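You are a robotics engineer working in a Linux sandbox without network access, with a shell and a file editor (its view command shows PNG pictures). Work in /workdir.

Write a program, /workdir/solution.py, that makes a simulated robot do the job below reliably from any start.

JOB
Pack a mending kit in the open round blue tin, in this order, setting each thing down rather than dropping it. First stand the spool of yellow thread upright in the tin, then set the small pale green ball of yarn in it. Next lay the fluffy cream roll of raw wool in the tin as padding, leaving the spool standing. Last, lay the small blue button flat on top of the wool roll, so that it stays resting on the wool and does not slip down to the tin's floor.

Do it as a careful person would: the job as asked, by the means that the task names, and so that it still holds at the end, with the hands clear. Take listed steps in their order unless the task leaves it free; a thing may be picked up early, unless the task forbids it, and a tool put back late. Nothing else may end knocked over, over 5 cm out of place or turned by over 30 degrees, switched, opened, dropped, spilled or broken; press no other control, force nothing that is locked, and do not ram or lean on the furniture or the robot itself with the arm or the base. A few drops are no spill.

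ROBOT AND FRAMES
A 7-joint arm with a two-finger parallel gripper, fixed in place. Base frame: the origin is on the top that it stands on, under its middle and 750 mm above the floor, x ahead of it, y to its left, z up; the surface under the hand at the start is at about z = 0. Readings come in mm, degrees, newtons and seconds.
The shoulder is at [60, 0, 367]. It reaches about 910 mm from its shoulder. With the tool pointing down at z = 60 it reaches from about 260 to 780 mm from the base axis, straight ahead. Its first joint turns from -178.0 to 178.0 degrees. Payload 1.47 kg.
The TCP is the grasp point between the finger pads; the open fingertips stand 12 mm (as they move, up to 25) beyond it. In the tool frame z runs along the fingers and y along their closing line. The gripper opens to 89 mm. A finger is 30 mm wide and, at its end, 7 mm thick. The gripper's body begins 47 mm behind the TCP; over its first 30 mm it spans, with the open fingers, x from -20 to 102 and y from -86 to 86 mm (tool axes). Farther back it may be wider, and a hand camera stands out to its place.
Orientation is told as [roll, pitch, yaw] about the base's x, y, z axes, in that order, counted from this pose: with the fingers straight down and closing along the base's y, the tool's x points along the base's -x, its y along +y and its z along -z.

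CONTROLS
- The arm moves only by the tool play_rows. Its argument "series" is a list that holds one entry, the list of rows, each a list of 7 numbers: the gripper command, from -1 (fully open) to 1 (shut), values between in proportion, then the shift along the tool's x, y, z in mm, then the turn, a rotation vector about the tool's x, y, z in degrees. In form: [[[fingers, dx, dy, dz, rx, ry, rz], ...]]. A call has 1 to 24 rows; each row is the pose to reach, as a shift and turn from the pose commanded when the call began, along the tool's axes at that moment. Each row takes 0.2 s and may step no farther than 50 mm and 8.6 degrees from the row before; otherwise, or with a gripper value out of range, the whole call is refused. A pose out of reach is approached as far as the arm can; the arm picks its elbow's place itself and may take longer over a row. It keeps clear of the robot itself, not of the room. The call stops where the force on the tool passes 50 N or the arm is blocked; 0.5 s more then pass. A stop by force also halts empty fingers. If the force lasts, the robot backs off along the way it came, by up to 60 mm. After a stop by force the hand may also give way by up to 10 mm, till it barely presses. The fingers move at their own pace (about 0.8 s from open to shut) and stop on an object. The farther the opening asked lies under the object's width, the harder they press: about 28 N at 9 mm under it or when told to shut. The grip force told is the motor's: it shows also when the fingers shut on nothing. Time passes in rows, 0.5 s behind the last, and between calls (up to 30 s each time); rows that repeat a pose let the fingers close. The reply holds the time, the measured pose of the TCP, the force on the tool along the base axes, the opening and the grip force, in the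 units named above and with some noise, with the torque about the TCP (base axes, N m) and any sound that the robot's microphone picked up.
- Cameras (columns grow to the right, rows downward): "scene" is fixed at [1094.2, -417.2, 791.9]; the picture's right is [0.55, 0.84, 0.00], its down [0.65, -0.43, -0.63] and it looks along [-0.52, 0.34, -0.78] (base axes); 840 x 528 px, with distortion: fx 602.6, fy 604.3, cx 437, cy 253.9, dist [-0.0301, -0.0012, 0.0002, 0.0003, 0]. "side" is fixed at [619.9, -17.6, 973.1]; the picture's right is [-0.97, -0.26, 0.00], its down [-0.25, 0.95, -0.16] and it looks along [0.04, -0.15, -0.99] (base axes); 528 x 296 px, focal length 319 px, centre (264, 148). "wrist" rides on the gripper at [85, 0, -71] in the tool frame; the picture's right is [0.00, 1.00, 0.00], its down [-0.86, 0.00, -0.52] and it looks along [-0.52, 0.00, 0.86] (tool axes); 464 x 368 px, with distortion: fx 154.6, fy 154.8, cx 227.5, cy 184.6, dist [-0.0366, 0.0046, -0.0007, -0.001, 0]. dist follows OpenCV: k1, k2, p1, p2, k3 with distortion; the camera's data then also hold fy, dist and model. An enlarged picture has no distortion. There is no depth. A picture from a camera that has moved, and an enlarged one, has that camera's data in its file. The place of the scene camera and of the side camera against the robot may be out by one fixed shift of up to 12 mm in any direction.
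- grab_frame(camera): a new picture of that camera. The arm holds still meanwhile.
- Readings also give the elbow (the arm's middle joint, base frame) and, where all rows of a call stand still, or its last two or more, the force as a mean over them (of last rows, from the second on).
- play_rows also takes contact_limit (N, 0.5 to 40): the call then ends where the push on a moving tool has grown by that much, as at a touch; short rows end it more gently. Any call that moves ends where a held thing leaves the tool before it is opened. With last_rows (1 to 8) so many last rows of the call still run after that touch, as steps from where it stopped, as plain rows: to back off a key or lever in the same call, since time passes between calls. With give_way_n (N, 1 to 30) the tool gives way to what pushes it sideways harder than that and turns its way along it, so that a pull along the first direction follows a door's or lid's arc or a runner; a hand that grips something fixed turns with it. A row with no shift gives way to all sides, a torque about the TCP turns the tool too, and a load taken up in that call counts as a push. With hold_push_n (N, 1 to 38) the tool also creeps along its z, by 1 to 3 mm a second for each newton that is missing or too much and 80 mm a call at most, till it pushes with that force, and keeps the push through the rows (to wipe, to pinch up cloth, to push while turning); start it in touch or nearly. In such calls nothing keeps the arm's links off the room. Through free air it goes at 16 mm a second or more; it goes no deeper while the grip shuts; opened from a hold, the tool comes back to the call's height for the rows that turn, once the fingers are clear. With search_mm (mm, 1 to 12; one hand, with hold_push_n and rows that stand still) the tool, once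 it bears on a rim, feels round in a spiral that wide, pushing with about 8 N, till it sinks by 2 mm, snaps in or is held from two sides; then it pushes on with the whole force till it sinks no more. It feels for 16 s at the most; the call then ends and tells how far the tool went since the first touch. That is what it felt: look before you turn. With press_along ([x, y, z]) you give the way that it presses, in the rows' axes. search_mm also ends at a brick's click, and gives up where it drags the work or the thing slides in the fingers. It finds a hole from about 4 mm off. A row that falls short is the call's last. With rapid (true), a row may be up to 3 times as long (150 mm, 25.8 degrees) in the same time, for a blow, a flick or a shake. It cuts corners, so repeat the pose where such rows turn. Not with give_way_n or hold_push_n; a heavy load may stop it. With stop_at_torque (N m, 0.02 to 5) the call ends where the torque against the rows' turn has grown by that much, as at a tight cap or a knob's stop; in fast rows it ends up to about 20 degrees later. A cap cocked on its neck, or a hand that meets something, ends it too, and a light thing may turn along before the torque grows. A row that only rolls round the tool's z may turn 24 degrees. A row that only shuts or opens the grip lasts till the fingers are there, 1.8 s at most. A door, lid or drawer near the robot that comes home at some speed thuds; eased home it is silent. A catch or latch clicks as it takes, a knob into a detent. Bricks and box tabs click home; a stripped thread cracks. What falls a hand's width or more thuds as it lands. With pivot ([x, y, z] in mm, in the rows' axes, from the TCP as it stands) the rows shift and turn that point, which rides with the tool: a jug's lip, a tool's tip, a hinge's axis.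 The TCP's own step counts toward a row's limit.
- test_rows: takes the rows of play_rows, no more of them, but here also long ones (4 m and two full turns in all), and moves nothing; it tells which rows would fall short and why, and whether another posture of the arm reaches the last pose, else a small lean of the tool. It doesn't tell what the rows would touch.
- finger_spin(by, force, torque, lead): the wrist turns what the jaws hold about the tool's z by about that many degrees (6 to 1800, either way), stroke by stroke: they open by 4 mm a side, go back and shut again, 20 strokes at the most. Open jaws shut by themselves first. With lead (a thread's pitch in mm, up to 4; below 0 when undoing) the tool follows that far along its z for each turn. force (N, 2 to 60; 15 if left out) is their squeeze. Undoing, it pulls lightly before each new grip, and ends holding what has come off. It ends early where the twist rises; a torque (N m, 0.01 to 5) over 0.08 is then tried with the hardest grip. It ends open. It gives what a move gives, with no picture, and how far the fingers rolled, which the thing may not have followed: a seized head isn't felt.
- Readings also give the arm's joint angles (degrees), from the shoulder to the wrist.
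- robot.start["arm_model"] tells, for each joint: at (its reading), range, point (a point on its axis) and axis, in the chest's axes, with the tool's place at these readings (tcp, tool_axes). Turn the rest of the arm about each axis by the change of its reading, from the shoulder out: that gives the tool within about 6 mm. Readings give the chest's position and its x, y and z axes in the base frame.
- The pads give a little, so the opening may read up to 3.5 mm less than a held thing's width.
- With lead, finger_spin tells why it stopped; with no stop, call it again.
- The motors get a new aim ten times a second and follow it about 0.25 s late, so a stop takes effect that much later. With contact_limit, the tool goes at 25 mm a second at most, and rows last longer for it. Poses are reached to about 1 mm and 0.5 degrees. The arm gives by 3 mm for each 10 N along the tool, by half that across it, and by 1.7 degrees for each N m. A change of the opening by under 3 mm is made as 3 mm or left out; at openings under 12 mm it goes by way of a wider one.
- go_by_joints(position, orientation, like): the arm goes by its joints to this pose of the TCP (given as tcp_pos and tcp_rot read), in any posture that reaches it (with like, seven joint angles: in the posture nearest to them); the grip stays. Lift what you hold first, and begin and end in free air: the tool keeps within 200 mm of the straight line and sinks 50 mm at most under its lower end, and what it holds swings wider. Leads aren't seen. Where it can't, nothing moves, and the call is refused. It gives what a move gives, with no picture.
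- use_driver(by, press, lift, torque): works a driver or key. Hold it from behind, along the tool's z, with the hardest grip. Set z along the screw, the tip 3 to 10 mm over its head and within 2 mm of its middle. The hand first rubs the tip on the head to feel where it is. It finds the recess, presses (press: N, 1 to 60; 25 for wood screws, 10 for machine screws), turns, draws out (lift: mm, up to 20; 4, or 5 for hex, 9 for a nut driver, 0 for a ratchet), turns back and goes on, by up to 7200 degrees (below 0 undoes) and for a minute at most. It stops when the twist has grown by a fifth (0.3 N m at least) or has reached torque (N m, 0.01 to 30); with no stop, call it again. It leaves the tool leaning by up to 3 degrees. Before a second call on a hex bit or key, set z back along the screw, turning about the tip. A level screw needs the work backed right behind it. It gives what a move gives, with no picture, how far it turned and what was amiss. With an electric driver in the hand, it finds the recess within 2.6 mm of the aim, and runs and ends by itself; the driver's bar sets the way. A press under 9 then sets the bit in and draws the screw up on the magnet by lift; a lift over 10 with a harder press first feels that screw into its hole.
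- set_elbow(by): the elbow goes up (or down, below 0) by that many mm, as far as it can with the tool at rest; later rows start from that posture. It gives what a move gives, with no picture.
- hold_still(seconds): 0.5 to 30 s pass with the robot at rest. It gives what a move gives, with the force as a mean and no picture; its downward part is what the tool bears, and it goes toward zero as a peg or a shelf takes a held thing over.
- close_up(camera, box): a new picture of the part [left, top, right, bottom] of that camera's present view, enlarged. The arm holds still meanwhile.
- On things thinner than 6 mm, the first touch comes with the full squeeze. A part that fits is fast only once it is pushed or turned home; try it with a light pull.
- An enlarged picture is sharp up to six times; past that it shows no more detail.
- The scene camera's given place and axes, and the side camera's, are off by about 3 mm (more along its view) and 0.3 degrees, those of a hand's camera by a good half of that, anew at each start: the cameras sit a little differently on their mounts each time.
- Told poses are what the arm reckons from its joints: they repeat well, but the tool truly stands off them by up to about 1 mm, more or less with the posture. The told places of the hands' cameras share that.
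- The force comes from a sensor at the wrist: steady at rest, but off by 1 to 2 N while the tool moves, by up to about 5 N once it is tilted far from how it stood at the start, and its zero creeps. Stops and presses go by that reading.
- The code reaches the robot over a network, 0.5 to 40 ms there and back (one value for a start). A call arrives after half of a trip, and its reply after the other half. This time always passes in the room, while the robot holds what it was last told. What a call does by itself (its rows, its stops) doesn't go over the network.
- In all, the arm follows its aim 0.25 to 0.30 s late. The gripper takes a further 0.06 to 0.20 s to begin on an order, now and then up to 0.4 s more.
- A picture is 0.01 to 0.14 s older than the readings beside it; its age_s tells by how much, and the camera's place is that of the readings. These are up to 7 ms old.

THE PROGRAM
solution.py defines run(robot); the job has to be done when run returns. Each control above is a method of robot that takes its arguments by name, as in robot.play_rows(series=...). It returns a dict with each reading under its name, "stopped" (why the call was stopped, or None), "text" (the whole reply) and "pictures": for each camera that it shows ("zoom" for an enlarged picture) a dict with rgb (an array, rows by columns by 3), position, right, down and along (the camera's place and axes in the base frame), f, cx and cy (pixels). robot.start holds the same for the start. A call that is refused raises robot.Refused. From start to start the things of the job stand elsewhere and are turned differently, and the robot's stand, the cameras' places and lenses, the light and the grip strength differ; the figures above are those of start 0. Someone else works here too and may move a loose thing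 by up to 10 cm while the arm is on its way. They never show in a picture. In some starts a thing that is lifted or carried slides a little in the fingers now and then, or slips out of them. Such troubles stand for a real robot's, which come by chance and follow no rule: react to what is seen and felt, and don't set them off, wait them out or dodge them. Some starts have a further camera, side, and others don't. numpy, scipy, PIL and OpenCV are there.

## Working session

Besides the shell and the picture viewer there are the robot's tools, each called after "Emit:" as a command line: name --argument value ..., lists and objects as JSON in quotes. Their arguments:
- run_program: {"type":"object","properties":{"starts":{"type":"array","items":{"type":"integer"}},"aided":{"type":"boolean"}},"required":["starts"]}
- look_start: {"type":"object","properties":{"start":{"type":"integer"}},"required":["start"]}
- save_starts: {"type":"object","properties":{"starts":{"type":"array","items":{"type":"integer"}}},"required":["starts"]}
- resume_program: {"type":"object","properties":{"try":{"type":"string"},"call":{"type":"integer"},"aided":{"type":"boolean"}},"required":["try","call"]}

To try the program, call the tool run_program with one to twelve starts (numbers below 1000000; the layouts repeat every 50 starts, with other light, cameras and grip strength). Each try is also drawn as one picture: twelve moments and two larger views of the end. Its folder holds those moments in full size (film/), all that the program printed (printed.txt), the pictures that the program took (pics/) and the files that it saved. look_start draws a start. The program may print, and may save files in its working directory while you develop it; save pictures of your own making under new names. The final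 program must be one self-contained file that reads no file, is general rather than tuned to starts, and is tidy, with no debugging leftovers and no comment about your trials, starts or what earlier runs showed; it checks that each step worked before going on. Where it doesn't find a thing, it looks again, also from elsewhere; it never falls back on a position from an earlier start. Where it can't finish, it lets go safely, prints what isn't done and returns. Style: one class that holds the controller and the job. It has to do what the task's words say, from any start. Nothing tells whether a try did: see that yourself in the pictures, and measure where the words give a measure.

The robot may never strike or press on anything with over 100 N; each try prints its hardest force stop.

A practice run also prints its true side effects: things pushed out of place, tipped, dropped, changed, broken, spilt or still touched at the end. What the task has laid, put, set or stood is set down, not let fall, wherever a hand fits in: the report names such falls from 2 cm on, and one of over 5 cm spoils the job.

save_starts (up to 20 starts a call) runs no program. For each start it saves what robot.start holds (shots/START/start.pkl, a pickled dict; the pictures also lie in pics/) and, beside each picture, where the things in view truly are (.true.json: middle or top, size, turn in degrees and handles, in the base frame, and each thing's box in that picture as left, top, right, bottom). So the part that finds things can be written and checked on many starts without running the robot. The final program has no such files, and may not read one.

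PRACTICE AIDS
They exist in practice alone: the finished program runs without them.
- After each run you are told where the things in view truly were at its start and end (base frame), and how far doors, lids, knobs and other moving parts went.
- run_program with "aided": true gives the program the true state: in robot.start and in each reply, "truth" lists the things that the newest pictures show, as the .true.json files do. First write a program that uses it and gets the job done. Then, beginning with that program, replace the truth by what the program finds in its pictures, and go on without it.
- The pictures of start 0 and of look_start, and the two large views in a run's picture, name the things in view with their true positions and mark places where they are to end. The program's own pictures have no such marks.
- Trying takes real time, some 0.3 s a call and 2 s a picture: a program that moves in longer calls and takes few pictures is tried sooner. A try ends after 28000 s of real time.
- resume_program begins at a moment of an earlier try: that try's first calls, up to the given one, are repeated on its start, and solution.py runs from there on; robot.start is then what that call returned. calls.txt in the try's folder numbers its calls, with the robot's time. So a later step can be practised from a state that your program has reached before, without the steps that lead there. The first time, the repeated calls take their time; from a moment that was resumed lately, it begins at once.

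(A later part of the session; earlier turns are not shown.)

```bash
cd /workdir; cut -c1-230 runs/047_start47/log.txt | tail -40; tail -22 runs/047_start47/joints.txt
```

```text
126.5 PUT spool True [125.3 451.7   4. ] ([125.0, 453.0, 26.0], 159.0, 0)
134.8   tin pic 26 130 [171.4 430.7   0. ] err [1.4 0.7]
134.8   spot spool pic 27 14 NONE true [125. 453.   4.] cpu 0.0
134.8   spot spool pic 27 90 NONE true [125. 453.   4.] cpu 0.1
134.8 INSPECT []
136.7   spot spool pic 28 130 [124.5 453.4   4. ] 0 sure n 1 err [-0.5  0.4] cpu 0.1
136.7   spot spool pic 29 15 [125.1 453.2   4. ] 0 sure n 1 err [0.1 0.2] cpu 0.0
145.7   spot ball pic 0 400 [ 23.4 651.6   0. ] -6  n 1 err [1.4 2.6] cpu 2.6
151.2   spot ball pic 37 130 [ 22.4 651.3   0. ] -1 sure n 1 err [0.4 2.3] cpu 0.7
151.2   spot ball pic 38 15 [ 22.6 651.1   0. ] 0 sure n 1 err [0.6 2.1] cpu 0.1
161.4 way ball yaw-out 48 lean 28 gap 52 cost 1.9 total 5.2 least 4.5 spare 126 [ 27.2 647.4  32. ] lift 40 back 0 cpu 4.6 [6951, 54]
178.7   spot ball pic 46 10 [ 22.2 651.3   0. ] 0 sure n 1 err [0.2 2.3] cpu 0.1
187.5 PICK ball True gap 24.5 ([23.0, 649.0, 23.0], None, None)
187.5 way ball yaw-out -84 lean 28 gap 47 cost 0.8 total 0.9 least 8.4 spare 179 [215.5 408.9  36. ] lift 40 back 0 cpu 1.4 [6951, 54]
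201.0   tin pic 47 110 [172.4 429.7   0. ] err [ 2.4 -0.3]
211.1 touch 1.2
214.6 PUT ball True [221.2 407.5   4. ] ([220.0, 409.0, 18.0], None, None)
228.0   tin pic 48 130 [171.3 430.6   0. ] err [1.3 0.6]
228.0   spot spool pic 49 14 NONE true [125. 453.   4.] cpu 0.0
228.0   spot spool pic 49 90 NONE true [125. 453.   4.] cpu 0.1
228.0   spot ball pic 49 14 [220.  406.9   4. ] -2 sure n 1 err [-0.  -2.1] cpu 0.1
228.0 INSPECT ['ball']
230.1   spot spool pic 50 130 [124.3 453.7   4. ] 0 sure n 1 err [-0.7  0.7] cpu 0.2
230.1   spot spool pic 51 15 [124.8 453.4   4. ] 0 sure n 1 err [-0.2  0.4] cpu 0.0
239.3   spot wool pic 0 400 [257.4 393.2   4. ] 60 sure n 3 err [-138.6  225.2] cpu 5.8
247.8   spot wool pic 59 130 [194.7 399.2   4. ] 21 sure n 1 err [-201.3  231.2] cpu 1.2
247.8   spot wool pic 60 15 NONE true [396. 168.   0.] cpu 0.5
251.3   spot wool pic 61 130 NONE true [396. 168.   0.] cpu 1.1
254.6   spot wool pic 62 130 NONE true [396. 168.   0.] cpu 1.0
257.4   spot wool pic 63 130 [195.2 399.3   4. ] 21 sure n 2 err [-200.8  231.3] cpu 0.9
257.4   spot wool pic 64 15 NONE true [396. 168.   0.] cpu 0.5
257.4   spot wool pic 65 15 NONE true [396. 168.   0.] cpu 0.5
261.6   spot wool pic 66 130 NONE true [396. 168.   0.] cpu 1.0
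264.2   spot wool pic 67 130 NONE true [396. 168.   0.] cpu 1.1
267.3   spot wool pic 68 130 [307.4 670.6   0. ] 51  n 1 err [-88.6 502.6] cpu 1.2
267.3   spot wool pic 69 15 NONE true [396. 168.   0.] cpu 0.5
271.0   spot wool pic 70 130 NONE true [396. 168.   0.] cpu 1.0
276.0   spot wool pic 71 130 NONE true [396. 168.   0.] cpu 1.0
277.7 STOP [-113.6, 369.7, 245.3] [0.1, -0.1, 0.2] stopped in row 1: the arm was blocked (arm near the robot's 
278.9 SHORT hed as far as the arm can: row 1 (row 1: the arm would meet the robot's body; short by 9.0 mm and 0.0 degrees)
215.4 [129, 39, -47, 134, -1, 23, 103] [215, 409, 76] move/<genexpr>/follow
216.2 [128, 39, -46, 133, -1, 24, 102] [215, 409, 76] move/<genexpr>/follow
218.6 [160, 10, -80, 131, -24, 51, 110] [215, 408, 250] move/follow/rise
222.3 [156, -26, -80, 126, -30, 62, 23] [216, 411, 290] move/unwind/travel
228.0 [75, -17, 0, 164, 2, 2, -1] [162, 396, 245] move/travel/look_down
230.1 [81, -16, 1, 164, 3, 1, -2] [118, 407, 246] move/travel/look_down
231.8 [86, -16, -9, 163, 5, 2, -10] [151, 403, 245] move/stereo_steps/map_clutter
233.4 [81, -24, 2, 170, 3, 3, -2] [114, 376, 245] move/stereo_steps/map_clutter
236.1 [79, -55, 3, 164, 5, 39, -4] [107, 329, 365] move/travel/look_down
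237.7 [76, -54, -4, 164, 3, 39, -12] [154, 322, 365] move/stereo_steps/tall_things
239.3 [78, -71, 3, 169, 5, 50, -4] [101, 281, 366] move/stereo_steps/tall_things
247.8 [63, -18, 1, 165, 3, 2, -2] [241, 361, 245] move/travel/look_down
251.3 [53, -20, 27, 165, 0, 4, 17] [163, 388, 245] move/travel/look_down
254.6 [71, -20, -23, 165, 6, 4, -21] [311, 314, 245] move/travel/look_down
257.4 [62, -18, 2, 165, 3, 2, -2] [240, 361, 245] move/travel/look_down
261.6 [66, 13, 5, 129, -4, 6, 2] [251, 551, 246] move/travel/look_down
264.2 [80, 20, -3, 118, -12, 11, 18] [198, 611, 245] move/travel/look_down
267.3 [52, 20, 12, 118, 1, 11, -10] [331, 565, 246] move/travel/look_down
271.0 [60, 4, 10, 142, -4, 3, 4] [232, 494, 244] move/travel/look_down
276.0 [119, -17, -7, 164, -14, 2, 10] [-114, 370, 245] move/travel/look_down
277.7 [119, -17, -7, 164, -14, 2, 10] [-114, 370, 245] move/travel/look_down
278.9 [124, -17, -13, 163, -33, 3, 29] [-130, 360, 245] move/travel/look_down
```

```bash
cd /workdir && ls dev && wc -l dev/part_*.py && cat dev/part_a.py
```

```text
base.py
build.sh
cache.pkl
cache.py
cache2.pkl
cache2.py
core.py
dbg.py
ds.py
e1.py
e2.py
e3.py
e4.py
e5.py
e6.py
e7.py
ed.py
errs.py
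exp1.py
exp10.py
exp11.py
exp2.py
exp3.py
exp4.py
exp5.py
exp6.py
exp7.py
exp8.py
exp9.py
geo.py
grips.pkl
intin.pkl
kit.py
kit_before.py
lg.sh
m1.png
m2.png
mont.py
o1.txt
o2.txt
off.py
part_a.py
part_b.py
part_c.py
part_d.py
part_v.py
show.py
showv.py
st1.py
st2.py
st3.py
summ.py
t1.py
t2.py
t3.py
t4.py
v1.py
v2.py
v3.py
v4.py
v5.py
wool.pkl
x1.py
x2.py
x3.py
x4.py
x5.py
x6.py
x7.py
x8.py
x9.py
y1.py
y2.py
y3.py
y4.py
y5.py
y6.py
y7.py
yel.pkl
z1.py
z10.py
z11.py
z12.py
z13.py
z14.py
z15.py
z16.py
z2.py
z3.py
z4.py
z5.py
z5_ball.pkl
z5_button.pkl
z5_spool.pkl
z5_wool.pkl
z6.py
z7.py
z8.py
z9.py
  313 dev/part_a.py
  102 dev/part_b.py
   87 dev/part_c.py
  259 dev/part_d.py
  140 dev/part_v.py
  901 total
"""Pack a mending kit into the blue tin: spool, yarn ball, wool roll, and a button on the wool.

Lengths are in mm and angles in degrees, in the base frame. Things are found in the hand camera's
pictures, and what stands around them is measured by stereo. Each grip and each way down is the one
that keeps a model of the hand clearest of it. Things are set down by touch and checked by sight.
"""
import contextlib
import itertools

import cv2
import numpy as np
from scipy.spatial import KDTree
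from scipy.spatial.transform import Rotation

UP = np.array([0.0, 0.0, 1.0])
LEVEL = np.array([1.0, 1.0, 0.0])

# The robot: the tool's axes with the fingers down, the lens in those axes, and the arm's measures.
DOWN_AXES = np.diag([-1.0, 1.0, -1.0])
LENS, LENS_TILT = np.array([85.0, 0.0, -71.0]), 31.2
SHOULDER = np.array([60.0, 0.0, 367.0])
ARM_LENGTH, WRIST_BACK, WRIST_SIDE = 648.0, 246.8, 76.0
FULL_GAP = 88.8
# The height of the TCP between places, and the heights of the lens for looking down.
SAFE_HEIGHT, VIEW_HEIGHT, SEARCH_HEIGHT, SURVEY_HEIGHT = 250.0, 350.0, 420.0, 470.0

# The tin; the things' length, width and height, and the finger gaps at which each one is held.
TIN_RADIUS, TIN_HEIGHT, TIN_FLOOR, TIN_WALL = 97.0, 85.0, 4.0, 6.0
SIZE = {"spool": (28, 28, 43), "ball": (37, 37, 29), "wool": (84, 39, 21), "button": (22, 22, 4)}
HELD_GAP = {"spool": (20, 32), "ball": (18, 33), "wool": (29, 52), "button": (19.5, 25)}
# The gap asked for on the button: a full squeeze on its thin rim could shoot it out of the fingers.
BUTTON_PINCH = 18.0
STEPS = {"spool": "stand the yellow spool in the tin", "ball": "set the green yarn ball in the tin",
         "wool": "lay the wool roll in the tin", "button": "lay the blue button on the wool"}
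# Seeing them: the score of a sure match, and the height of the outline that is matched.
LIKENESS = {"spool": 0.85, "ball": 0.66, "wool": 0.58, "button": 0.62}
OUTLINE_HEIGHT = {"spool": 42.0, "ball": 14.5, "wool": 10.5, "button": 3.0}
# Taking them: the hand's tilts, and for each thing the least one that keeps the camera off the table.
TILTS = (-48, -45, -42, -38, -33, -28, -23, -18, -12, -6, 0, 6, 12, 18, 24, 28, 32, 36, 39, 42, 45, 48, 51, 54)
LEAST_TILT = {"spool": -48, "ball": -18, "button": -33}
# Where each thing best lies, from the tin's middle: away from the robot, and to its left.
BEST_SPOT = {"spool": (-5, 58), "ball": (-10, -54), "wool": (20, 0)}


class MendingKit:
    """The arm's controller, its eyes and the packing job."""

    def __init__(self, robot):
        self.robot = robot
        self.state = robot.start
        self.grip = -1.0
        self.lens_error = np.zeros(2)
        self.overview = None
        self.tin = None
        self.last_seen = {}
        self.failed_grips = []
        self.packed = {}
        self.clutter = np.empty((0, 3))
        self.held = None
        self.way = None

    # ------------------------------------------------------------------ geometry

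    @staticmethod
    def unit(angle):
        return np.array([np.cos(np.radians(angle)), np.sin(np.radians(angle)), 0.0])

    @staticmethod
    def heading(vector):
        return np.degrees(np.arctan2(vector[1], vector[0]))

    @staticmethod
    def apart(one, other):
        """The level distance between two points, or from many points to one."""
        return np.hypot(*(one - other).T[:2])

    @staticmethod
    def wrapped(angle):
        return (angle + 180) % 360 - 180

    def in_tin(self, point):
        return self.apart(point, self.tin) < TIN_RADIUS

    def outward(self, point):
        """The heading from the shoulder to a point."""
        return self.heading(point - SHOULDER)

    def beside(self, point, ahead, left):
        """The place on the table some way beyond a point and to its left, as seen from the shoulder."""
        return point * LEVEL + ahead * self.unit(self.outward(point)) + left * self.unit(self.outward(point) + 90)

    @staticmethod
    def leaned(yaw, lean):
        """Tool axes with the camera on the side `yaw` and the fingers leaning toward the vector `lean`."""
        level = Rotation.from_euler("z", yaw + 180, degrees=True)
        return (Rotation.from_rotvec([lean[1], -lean[0], 0], degrees=True) * level).as_matrix() @ DOWN_AXES

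    def tilted(self, yaw, tilt, sideways=0.0):
        """Tool axes tilted about the closing line; a positive tilt lifts the camera."""
        return self.leaned(yaw, tilt * self.unit(yaw) + sideways * self.unit(yaw + 90))

    def yaw_and_lean(self, axes):
        """The inverse of `leaned`."""
        lean = self.unit(self.heading(axes[:, 2])) * np.degrees(np.arccos(np.clip(-axes[2, 2], -1, 1)))
        return self.heading(Rotation.from_rotvec([-lean[1], lean[0], 0], degrees=True).apply(axes[:, 0])), lean

    @staticmethod
    def wrist(point, axes):
        """Where the wrist joint is when the TCP is at a pose."""
        back = point - WRIST_BACK * axes[:, 2]
        out = back - SHOULDER
        out -= (out @ axes[:, 2]) * axes[:, 2]
        return back - WRIST_SIDE * out / np.linalg.norm(out)

    def spare_reach(self, point, axes):
        """How much farther the arm could stretch at this pose; below zero where it is out of reach."""
        span = np.linalg.norm(self.wrist(point, axes) - SHOULDER)
        return min(ARM_LENGTH - span, span - 200)

    # ------------------------------------------------------------------ motion

    def pose(self):
        turn = Rotation.from_euler("xyz", self.state["tcp_rot"], degrees=True)
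        return np.array(self.state["tcp_pos"], float), turn.as_matrix() @ DOWN_AXES

    def play(self, path, **options):
        """Run through up to 24 poses; False if the call was stopped or fell short."""
        start, axes = self.pose()
        rows = [[self.grip, *axes.T @ (point - start), *Rotation.from_matrix(axes.T @ turned).as_rotvec(degrees=True)]
                for point, turned in path]
        self.state = self.robot.play_rows(series=[np.array(rows).tolist()], **options)
        return not self.state["stopped"] and "out of reach" not in self.state["text"]

    def route(self, begin, end, step):
        """Poses on a straight line, rolling the way that the last joint has room for."""
        (start, now), (target, axes) = begin, end
        (yaw, lean), (end_yaw, end_lean) = self.yaw_and_lean(now), self.yaw_and_lean(axes)
        roll = self.state["joint angles"][6] + self.wrapped(self.outward(target) - self.outward(start))
        turn = self.wrapped(end_yaw - yaw)
        turn = min((turn - 360, turn, turn + 360), key=lambda t: abs(roll - t) + 0.2 * abs(t))
        count = int(max(np.linalg.norm(target - start) / step, (abs(turn) + np.linalg.norm(end_lean - lean)) / 7)) + 1
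        return [(start + s * (target - start), self.leaned(yaw + s * turn, lean + s * (end_lean - lean)))
                for s in np.linspace(0, 1, count + 1)[1:]]

    def move(self, target, axes=None, step=40.0, rest=0, **options):
        """Go straight to a pose and stay for `rest` rows; False if stopped."""
        path = self.route(self.pose(), (target, self.pose()[1] if axes is None else axes), step)
        path += path[-1:] * rest
        return all(self.play(path[k:k + 24], **options) for k in range(0, len(path), 24))

    @staticmethod
    def on_way(way, height):
        """The point of a way in at some height."""
        return np.array([np.interp(height, way["corners"][:, 2], values) for values in way["corners"].T])

    def follow(self, height, step=20.0, rest=0, **options):
        """Go up or down the present way in to some height; False if stopped."""
        now = self.pose()[0][2]
        low, high = sorted((now, height))
        corners = [c for c in self.way["corners"] if low + 2 < c[2] < high - 2][::1 if height > now else -1]
        return (all(self.move(corner, self.way["axes"], step, **options) for corner in corners)
                and self.move(self.on_way(self.way, height), self.way["axes"], step, rest, **options))

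    def rise(self):
        """Bring the hand above everything on the table, leaving the way it came in."""
        if self.way and not self.follow(SAFE_HEIGHT):
            self.follow(SAFE_HEIGHT)
        self.way = None
        point = self.pose()[0]
        if point[2] < SAFE_HEIGHT - 15:
            self.move(point * LEVEL + SAFE_HEIGHT * UP)

    def twisted(self):
        return abs(self.state["joint angles"][2]) > 55

    def unwind(self):
        """Undo a twisted posture, which would cost the arm its reach, where the upper arm stands upright."""
        if self.twisted():
            out = self.outward(self.pose()[0])
            self.move(SHOULDER * LEVEL + 440 * self.unit(out) + 290 * UP, self.tilted(out, 0))
            self.state = self.robot.set_elbow(by=300)
            with contextlib.suppress(self.robot.Refused):
                self.state = self.robot.go_by_joints(position=self.state["tcp_pos"], orientation=self.state["tcp_rot"],
                                                     like=[out, 0, 0, 125, 0, 55, 0])

    def travel(self, point, axes):
        """Go to a pose above everything on the table, anew if the arm arrives twisted; False if stopped."""
        self.rise()
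        for _ in range(2):
            self.unwind()
            arrived = self.move(point, axes, rest=3)
            if arrived and not self.twisted():
                break
        return arrived

    def set_gap(self, gap):
        self.grip = float(np.clip(1 - 2 * gap / FULL_GAP, -1, 1))

    def fingers(self, gap):
        self.set_gap(gap)
        self.play([self.pose()] * 3)

    def touch_down(self, point, axes, beyond):
        """Sink to where a touch is expected, and up to `beyond` farther; the height of the touch, or None."""
        last = self.pose()[0][2]
        while not self.move(point - beyond * UP, axes, step=0.8, contact_limit=2.0):
            height = self.pose()[0][2]
            if height < point[2] + 2 or height > last - 1:
                return height
            last = height
        return None

    # ------------------------------------------------------------------ room for the hand

    @staticmethod
    def tip(gap):
        """How far the fingertips stand beyond the TCP."""
        return np.sqrt(55.0 ** 2 - (gap / 2 - 8.9) ** 2) - 30

    def hand(self, gap):
        """Rounded boxes (middle, half size, radius, in tool axes) that cover the hand's half at y > 0."""
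        side, tip = gap / 2, self.tip(gap)
        hinge, knuckle = np.array([side + 11, tip - 46]), np.array([44.5 + 0.44 * gap, -41 - 0.27 * gap])
        finger = [[0, side + 3.5, tip - 19, 15, 3.5, 19, 0], [0, side + 9.5, tip - 27, 8, 3.5, 19, 0],
                  [0, side + 6, tip - 56, 8, 5, 10, 6], [0, knuckle[0] - 8, knuckle[1] - 14, 2, 5, 14, 5]]
        link = [[0, *(hinge + share * (knuckle - hinge)), 2, 2, 2, 5] for share in (0.25, 0.5, 0.75)]
        body = [[0, 0, -70, 16, 41, 14, 10], [0, 0, -115, 17, 33, 25, 18], [0, 0, -205, 0, 0, 45, 44],
                [-43, 0, -105, 12, 19, 25, 0]]
        camera = [[91, 0, -81, 5, 4, 5, 11]] + [[x, 0, z, 0, 0, 0, 11] for x, z in ((72, -95), (55, -107), (40, -118))]
        return np.array(finger + link + body + camera, np.float32)

    def clearance(self, point, axes, parts, cloud):
        """The least distance, up to 20, from the hand's parts and the wrist to the cloud's points."""
        if not len(cloud) or cloud[:, 2].max() < point[2] - 60:
            return 20.0
        local = ((cloud - point) @ axes).astype(np.float32).T
        local[1] = np.abs(local[1])
        near = local[:, (local[0] > -85) & (local[0] < 128) & (local[1] < 105) & (local[2] < 85)]
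        least = min(20.0, np.linalg.norm(cloud - self.wrist(point, axes), axis=1).min() - 55)
        if near.size:
            out = np.abs(near[None] - parts[:, :3, None]) - parts[:, 3:6, None]
            gaps = np.sqrt((np.maximum(out, 0) ** 2).sum(1)) + np.minimum(out.max(1), 0) - parts[:, 6:]
            least = min(least, gaps.min())
        return float(least)

    def crowding(self, points, axes, parts, clouds, budget=np.inf):
        """A cost for coming near the low and the tall obstacles, counted up to a budget, and the least clearance."""
        low = tall = 20.0
        for point in points:
            low = min(low, self.clearance(point, axes, parts, clouds[0]))
            tall = min(tall, self.clearance(point, axes, parts, clouds[1]))
            cost = max(0, 9 - low) ** 2 / 6 + max(0, 16 - tall) ** 2 / 8
            if cost > budget:
                break
        return cost, min(low, tall)

    def circle(self, centre, radius, levels):
        angles = np.arange(0, 360, 280 / radius)
        return np.array([centre * LEVEL + radius * self.unit(a) + z * UP for a in angles for z in levels])

    def outline(self, name, thing):
        """Points on a known thing's surface."""
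        length, width, height = SIZE[name]
        levels = thing["at"][2] + height * np.array([0.3, 0.65, 1])
        return np.vstack([self.circle(thing["at"] + shift * self.unit(thing["yaw"]), width / 2, levels)
                          for shift in np.arange(width - length, length - width + 1, 15) / 2])

    def obstacles(self, without=None):
        """The points that the hand has to keep off, and those to give a wider berth: tall things and the spool."""
        wall = [self.circle(self.tin, TIN_RADIUS - inset, np.linspace(5, TIN_HEIGHT, 9)) for inset in (TIN_WALL, 0)]
        inside = {name: self.outline(name, thing) for name, thing in self.packed.items() if name != without}
        spool = inside.pop("spool", np.empty((0, 3)))
        outside = self.clutter[self.apart(self.clutter, self.tin) > TIN_RADIUS + 7]
        tall = outside[:, 2] >= 60
        return np.vstack([*wall, outside[~tall], *inside.values()]), np.vstack([outside[tall], spool])

    def ways(self, point, axes):
        """Ways out from a pose (up, aside or back, and up again), as their cost and their corners."""
        yaw = self.yaw_and_lean(axes)[0]
        legs = [(40, -axes[:, 2]), (14, -axes[:, 2])]
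        legs += [(40, self.unit(yaw + side) + 0.3 * UP) for side in (180, 135, 225, 90, 270)]
        for length in (0, 35, 70, 120):
            for lift, direction in legs if length else legs[:1]:
                turn = point + lift * UP
                corner = turn + length * direction
                corners = np.array([point, turn, corner, corner * LEVEL + max(SAFE_HEIGHT, corner[2]) * UP])
                if min(self.spare_reach(c, axes) for c in corners) > 1:
                    yield self.apart(corner, point) / 100 + (40 - lift) / 50, corners

    def best_way(self, options, clouds, keep=40):
        """Of the options (cost, point, axes, parts, load), the cheapest one, with a way in to it."""
        ranked = []
        for option in sorted(options, key=lambda o: o["cost"]):
            if len(ranked) >= keep and option["cost"] > ranked[keep - 1]["total"]:
                break
            spare = self.spare_reach(option["point"], option["axes"])
            if spare > 1:
                cost, least = self.crowding([option["point"]], option["axes"], option["parts"], clouds)
                ranked.append(dict(option, total=option["cost"] + cost + max(0, 10 - spare) ** 2 / 15, least=least))
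                ranked.sort(key=lambda o: o["total"])
        best = dict(total=np.inf)
        for option in ranked[:keep]:
            parts = np.vstack([option["parts"], option["load"]])
            for detour, corners in self.ways(option["point"], option["axes"]):
                budget = 2 * (best["total"] - option["total"] - detour)
                if budget > 0:
                    points = np.vstack([np.linspace(a, b, int(np.linalg.norm(b - a) / 14) + 1, endpoint=False)
                                        for a, b in zip(corners[1:], corners[2:])])
                    cost, least = self.crowding(points, option["axes"], parts, clouds, budget)
                    if cost < budget:
                        best = dict(option, total=option["total"] + detour + cost / 2, corners=corners,
                                    least=min(least, option["least"]))
        return best if "corners" in best else None
```

```bash
cd /workdir && cat dev/part_b.py dev/part_v.py
```

```text
    # ------------------------------------------------------------------ pictures and stereo

    @staticmethod
    def plane_map(picture, height):
        """The homography from (x, y) at some height to a picture's pixels."""
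        fx, fy = picture["f"], picture.get("fy", picture["f"])
        lens = np.array([[fx, 0, picture["cx"]], [0, fy, picture["cy"]], [0, 0, 1]])
        camera = lens @ np.array([picture["right"], picture["down"], picture["along"]])
        return np.column_stack([camera[:, :2], camera @ (height * UP - picture["position"])])

    def photo(self, box):
        """An enlarged picture from the hand camera, with the camera's place corrected."""
        picture = self.robot.close_up(camera="wrist", box=[int(side) for side in box])["pictures"]["zoom"]
        return dict(picture, position=picture["position"] - self.lens_error @ [picture["right"], picture["down"]])

    def wide_photo(self):
        """The part of the hand camera's view that the hand leaves free."""
        return self.photo((98, 0, 365, 215))

    def photo_of(self, point, radius):
        """A close-up that shows at least `radius` around a point."""
        camera = self.robot.start["pictures"]["wrist"]
        tcp, axes = self.pose()
        x, y, z = axes.T @ (point - tcp) - LENS
        sine, cosine = np.sin(np.radians(LENS_TILT)), np.cos(np.radians(LENS_TILT))
        scale = camera["f"] / (z * cosine - x * sine)
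        size = np.array(camera["rgb"].shape[1::-1])
        half = np.minimum(max(radius * scale, 31) * size / size[1], size / 2)
        middle = np.clip([camera["cx"] + y * scale, camera["cy"] - (x * cosine + z * sine) * scale], half, size - half)
        return self.photo(np.r_[middle - half, middle + half])

    def look_down(self, lens, yaw):
        """Bring the hand camera to a place, looking straight down, or as near to it as the arm reaches."""
        axes = self.tilted(yaw, LENS_TILT)
        point = lens - axes @ LENS
        while self.spare_reach(point, axes) < 15:
            point = point + 10 * self.unit(self.outward(point)) * (1 if self.apart(point, SHOULDER) < 550 else -1)
        if not self.travel(point, axes):
            raise RuntimeError("the arm was stopped on its way to a viewpoint")

    def heights(self, first, second, top):
        """The height of each pixel of the first picture, from a second one taken a step aside."""
        rows, columns = first["rgb"].shape[:2]
        warp = self.plane_map(second, 0) @ np.linalg.inv(self.plane_map(first, 0))
        other = cv2.warpPerspective(second["rgb"], warp, (columns, rows), flags=cv2.INTER_CUBIC | cv2.WARP_INVERSE_MAP)
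        base = np.array([first["right"], first["down"]]) @ (second["position"] - first["position"])
        quarters = round(self.heading(base) / 90)
        depth, scale = first["position"][2], first["f"] * np.linalg.norm(base)
        span = int((scale / (depth - top) - scale / depth + 6) / 16 + 1) * 16
        pair = [np.uint8(255 * (np.rot90(rgb, quarters) / 255) ** 0.6) for rgb in (first["rgb"], other)]
        pair = [cv2.copyMakeBorder(rgb, 0, 0, span, 8, cv2.BORDER_CONSTANT) for rgb in pair]
        matcher = cv2.StereoSGBM_create(-6, span, 3, P1=108, P2=864, disp12MaxDiff=1, preFilterCap=31,
                                        uniquenessRatio=8, speckleWindowSize=60, speckleRange=1,
                                        mode=cv2.STEREO_SGBM_MODE_HH)
        shift = np.rot90(matcher.compute(*pair)[:, span:-8], -quarters) / 16.0
        return np.where(shift >= -6, depth - scale / (shift + scale / depth), np.nan)

    def cloud(self, pictures, top, cell):
        """Points above the table on which two stereo pairs agree, one to a cell."""
        first = pictures[0]
        one, other = (self.heights(first, picture, top) for picture in pictures[1:])
        height = (one + other) / 2
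        solid = np.uint8((np.abs(one - other) < 10) & (np.minimum(one, other) > 5))
        speck = max(4, round(4.2 * first["f"] / first["position"][2]))
        rows, columns = np.nonzero(cv2.morphologyEx(solid, cv2.MORPH_OPEN, np.ones((speck, speck))))
        rays = (np.outer(columns - first["cx"], first["right"]) + np.outer(rows - first["cy"], first["down"])
                + first["f"] * first["along"])
        points = first["position"] + rays * ((height[rows, columns] - first["position"][2]) / rays[:, 2])[:, None]
        below = np.minimum(points[:, 2] / 3, 11)[:, None] * UP
        points = np.vstack([points, points - below, points - 2 * below])
        _, index, counts = np.unique(points // [cell, cell, 2 * cell], axis=0, return_inverse=True, return_counts=True)
        sums = np.column_stack([np.bincount(index.ravel(), values) for values in points.T])
        return (sums / counts[:, None])[counts > 4]

    def stereo_steps(self, picture, length):
        """Take the camera a step to the side of where it took a picture, and then a step behind it."""
        point, axes = self.pose()
        for aside in (picture["right"], picture["down"]):
            yield self.move(point + length * aside * LEVEL, axes, rest=3)

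    def tall_things(self, point):
        """Points on the tall things around a point, seen from high enough to have them all in view."""
        first = self.look_at(point, self.outward(point), 100, SURVEY_HEIGHT)
        points = self.cloud([first] + [self.wide_photo() for _ in self.stereo_steps(first, 48)], 260, 7)
        return points[(points[:, 2] > 90) & (self.apart(points, point) < 330)]

    def map_clutter(self, name, thing, wide, close):
        """Measure what stands around a thing, from near by and from high above."""
        wides, closes = [wide], [close]
        for _ in self.stereo_steps(close, 32):
            wides.append(self.wide_photo())
            closes.append(self.photo_of(thing["at"], 85))
        far, near = self.cloud(wides, 235, 6), self.cloud(closes, 100, 3)
        far_off, near_off = (np.maximum(self.apart(points, thing["at"]), points[:, 2]) for points in (far, near))
        points = np.vstack([far[(far_off > 60) & (far_off < 330)], near[near_off <= 62]])
        length, width, height = SIZE[name]
        along, across = (np.abs((points - thing["at"]) @ self.unit(thing["yaw"] + turn)) for turn in (0, 90))
        own = np.hypot(np.maximum(along - (length - width) / 2, 0), across) < width / 2 + (10 if name == "wool" else 6)
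        points = points[~own | (points[:, 2] > height + 25)]
        tall = self.tall_things(thing["at"])
        self.clutter = np.vstack([points, tall[KDTree(points).query(tall)[0] > 12]])

    # ------------------------------------------------------------------ finding things in a picture

    def from_above(self, picture, layers, middle, half, step=1.0):
        """A picture's layers on a level grid around a point (x to the right, y down), and what of it is in view."""
        grid = np.array([[step, 0, middle[0] - half], [0, step, middle[1] - half], [0, 0, 1]])
        warp, size = self.plane_map(picture, middle[2]) @ grid, (2 * round(half / step) + 1,) * 2
        fineness = step * picture["f"] / np.linalg.norm(middle - picture["position"])
        flags = cv2.INTER_LINEAR | cv2.WARP_INVERSE_MAP
        smooth = cv2.GaussianBlur(layers, (0, 0), max(0.4 * fineness, 0.3))
        in_view = cv2.warpPerspective(np.ones(layers.shape[:2], np.float32), warp, size, flags=flags) > 0.99
        rows, columns = np.ogrid[:size[0], :size[1]]
        in_view &= warp[2, 0] * columns + warp[2, 1] * rows + warp[2, 2] > 0
        return cv2.warpPerspective(smooth, warp, size, flags=flags, borderMode=cv2.BORDER_REPLICATE), in_view

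    @staticmethod
    def offsets(length, width, yaw, margin):
        """For the pixels round a bar with round ends, the step from its middle line, as complex numbers."""
        span = np.arange(-int(length / 2 + margin), int(length / 2 + margin) + 1)
        pixels, along = span + 1j * span[:, None], np.exp(1j * np.radians(yaw))
        return pixels - along * np.clip((pixels / along).real, (width - length) / 2, (length - width) / 2)

    def mean_in(self, layer, length, width, yaw=0.0):
        """The mean of a layer in a disc or a bar about each pixel."""
        inside = np.abs(self.offsets(length, width, yaw, 0)) <= width / 2
        return cv2.filter2D(layer, -1, inside / inside.sum())

    @staticmethod
    def slopes(layer, blur):
        """A layer's gradient, as complex numbers."""
        layer = cv2.GaussianBlur(layer, (0, 0), blur)
        return (cv2.Sobel(layer, -1, 1, 0) + 1j * cv2.Sobel(layer, -1, 0, 1)) / 8

    def outline_fit(self, slopes, faint, length, width, yaw=0.0, give=1.0, power=1):
        """The share of an outline about each pixel along which a layer falls off outward.

        With power 2 the slopes are squared ones, and an edge counts whichever way it falls.
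        """
        offsets = self.offsets(length, width, yaw, 3 * give)
        weights = np.exp(-((np.abs(offsets) - width / 2) / give) ** 2 / 2)
        kernel = weights / weights.sum() * np.exp(1j * power * np.angle(-offsets))
        field = slopes / (np.abs(slopes) + faint ** power)
        return sum(cv2.filter2D(np.float32(part(field)), -1, part(kernel), borderType=cv2.BORDER_CONSTANT)
                   for part in (np.real, np.imag))

    @staticmethod
    def summit(before, middle, after):
        """Where the parabola through three values is highest, in steps from the middle one."""
        return np.clip((after - before) / (2 * (2 * middle - before - after) + 1e-9), -0.5, 0.5)

    def peaks(self, scores, count, spacing):
        """The best few peaks of a map, as their pixel and their place (x, y) from its middle."""
        scores = scores.copy()
        for _ in range(count):
            row, column = np.add(np.unravel_index(scores[1:-1, 1:-1].argmax(), np.subtract(scores.shape, 2)), 1)
            around = scores[row - 1:row + 2, column - 1:column + 2]
            place = np.array([column + self.summit(*around[1]), row + self.summit(*around[:, 1]), 0])
            yield (row, column), place - len(scores) // 2 * LEVEL
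            cv2.circle(scores, (int(column), int(row)), spacing, -1, -1)

    def spot_tin(self, picture, near, reach, least=0.6):
        """Where a picture shows at least some share of a rim of the tin's size, or None."""
        step = 2.0 if reach > 200 else 1.0
        logs = np.log(np.float32(picture["rgb"]) + 10)
        logs, in_view = self.from_above(picture, logs, near * LEVEL + TIN_HEIGHT * UP, reach + 110, step)
        slopes = (self.slopes(logs, 0.8) ** 2).sum(axis=2) * in_view
        fit = self.outline_fit(slopes, 0.05, 2 * TIN_RADIUS / step, 2 * TIN_RADIUS / step, give=0.8, power=2)
        pixel, place = next(self.peaks(fit, 1, 0))
        return near * LEVEL + step * place if fit[pixel] > least else None

    def layers(self, picture, middle, half):
        """The logarithms of red, green and blue, and the roughness, on a level grid of a millimetre."""
        logs = np.log(np.float32(picture["rgb"]) + 10)
        green = cv2.GaussianBlur(logs[..., 1], (0, 0), 0.7)
        rough = np.abs(green - cv2.GaussianBlur(green, (0, 0), 2))
        layers, in_view = self.from_above(picture, np.dstack([logs, rough]), middle, half)
        return (*np.moveaxis(layers, 2, 0).copy(), in_view)

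    @staticmethod
    def ramp(value, poor, good):
        return np.clip((value - poor) / (good - poor), 0, 1)

    def match_spool(self, red, green, blue, rough):
        """A disc with a hole in its middle."""
        slopes = self.slopes(green, 0.7) ** 2 + self.slopes(blue, 0.7) ** 2
        hole = self.mean_in(blue, 20, 20) - self.mean_in(blue, 4, 4)
        return [self.outline_fit(slopes, 0.04, 28, 28, give=0.7, power=2) * self.ramp(hole, -0.1, 0.15)]

    def match_ball(self, red, green, blue, rough):
        """A pale disc that is greener than anything around it, and drawn out where it is seen from the side."""
        greenness = 2 * green - 1.25 * red - 0.75 * blue
        ring = np.uint8(np.abs(np.abs(self.offsets(0, 0, 0, 31)) - 30) < 1)
        greener = self.mean_in(greenness, 26, 26) - cv2.dilate(self.mean_in(greenness, 10, 10), ring)
        pale = self.mean_in(self.ramp(np.abs(green - blue) + 2 * np.abs(red - green), 1.0, 0.7), 36, 36)
        slopes = self.slopes(green + 4 * greenness, 1.3)
        weight = self.ramp(pale, 0.6, 0.94) * self.ramp(greener, -0.08, 0.05)
        return [self.outline_fit(slopes, 0.04, length, 41, yaw, give=1.2) * weight
                for length, yaw in ((41, 0), (47, 0), (47, 45), (47, 90), (47, 135))]

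    def match_wool(self, red, green, blue, rough):
        """A pale bar that is rougher and less red than what lies around it, at each of eighteen turns."""
        fibres = cv2.medianBlur(np.uint8(255 * self.ramp(np.log(rough + 0.01), -4.6, -2.3)), 15) / np.float32(255)
        slopes = self.slopes(np.minimum(green - red, -0.25) + fibres, 1.5)
        pale = self.ramp(self.mean_in(red - blue, 30, 30), 1.2, 0.65)
        return [self.outline_fit(slopes, 0.02, 100, 51, yaw, give=2) * pale for yaw in range(0, 180, 10)]

    def match_button(self, red, green, blue, rough):
        """A dark blue disc."""
        outline = self.outline_fit(self.slopes(blue - 1.5 * red, 0.8), 0.08, 22, 22, give=0.8)
        return [outline * self.ramp(self.mean_in(blue - red, 20, 20), -0.3, 0.15)]

    def has_yellow_thread(self, picture, foot):
        """Whether a picture shows yellow on a standing spool's side."""
        front = foot + 11 * self.unit(self.heading(picture["position"] - foot))
        pixels = [self.plane_map(picture, front[2] + z) @ [*front[:2], 1] for z in range(6, 23, 4)]
        colours = [cv2.getRectSubPix(picture["rgb"], (1, 1), pixel[:2] / pixel[2])[0, 0] for pixel in pixels]
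        red, green, blue = np.log(np.float32(colours) + 30).T
        return np.count_nonzero(np.minimum(red, green) - blue - 1.5 * np.abs(red - green - 0.15) > 0.5) > 1

    def sightings(self, name, picture, near, reach, least=0.75):
        """The few places within reach of a point at which a picture may show a thing, the likeliest first."""
        middle = near + OUTLINE_HEIGHT[name] * UP
        *layers, in_view = self.layers(picture, middle, reach + 55)
        fits = np.array(getattr(self, "match_" + name)(*layers))
        scores = fits.max(axis=0) * in_view * (np.abs(self.offsets(0, 0, 0, reach + 55)) <= reach)
        found = []
        for pixel, place in self.peaks(scores, 4, 25):
            if scores[pixel] > least * LIKENESS[name]:
                inside, sight = self.in_tin(near + place), picture["position"] - middle - place
                at = near + place + sight / sight[2] * ((max(near[2], TIN_FLOOR) if inside else 0) - near[2])
                turns = fits[(slice(None), *pixel)]
                best = turns.argmax()
                yaw = 180 / len(turns) * (best + self.summit(*turns.take(best + np.arange(-1, 2), mode="wrap")))
                alike = scores[pixel] > LIKENESS[name] and (name != "spool" or self.has_yellow_thread(picture, at))
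                found.append(dict(at=at, yaw=yaw, sure=inside or alike))
        return sorted(found, key=lambda thing: not thing["sure"])[:3]

    def spot(self, name, picture, near, reach, **options):
        """The likeliest sighting of a thing, or None."""
        return next(iter(self.sightings(name, picture, near, reach, **options)), None)
```

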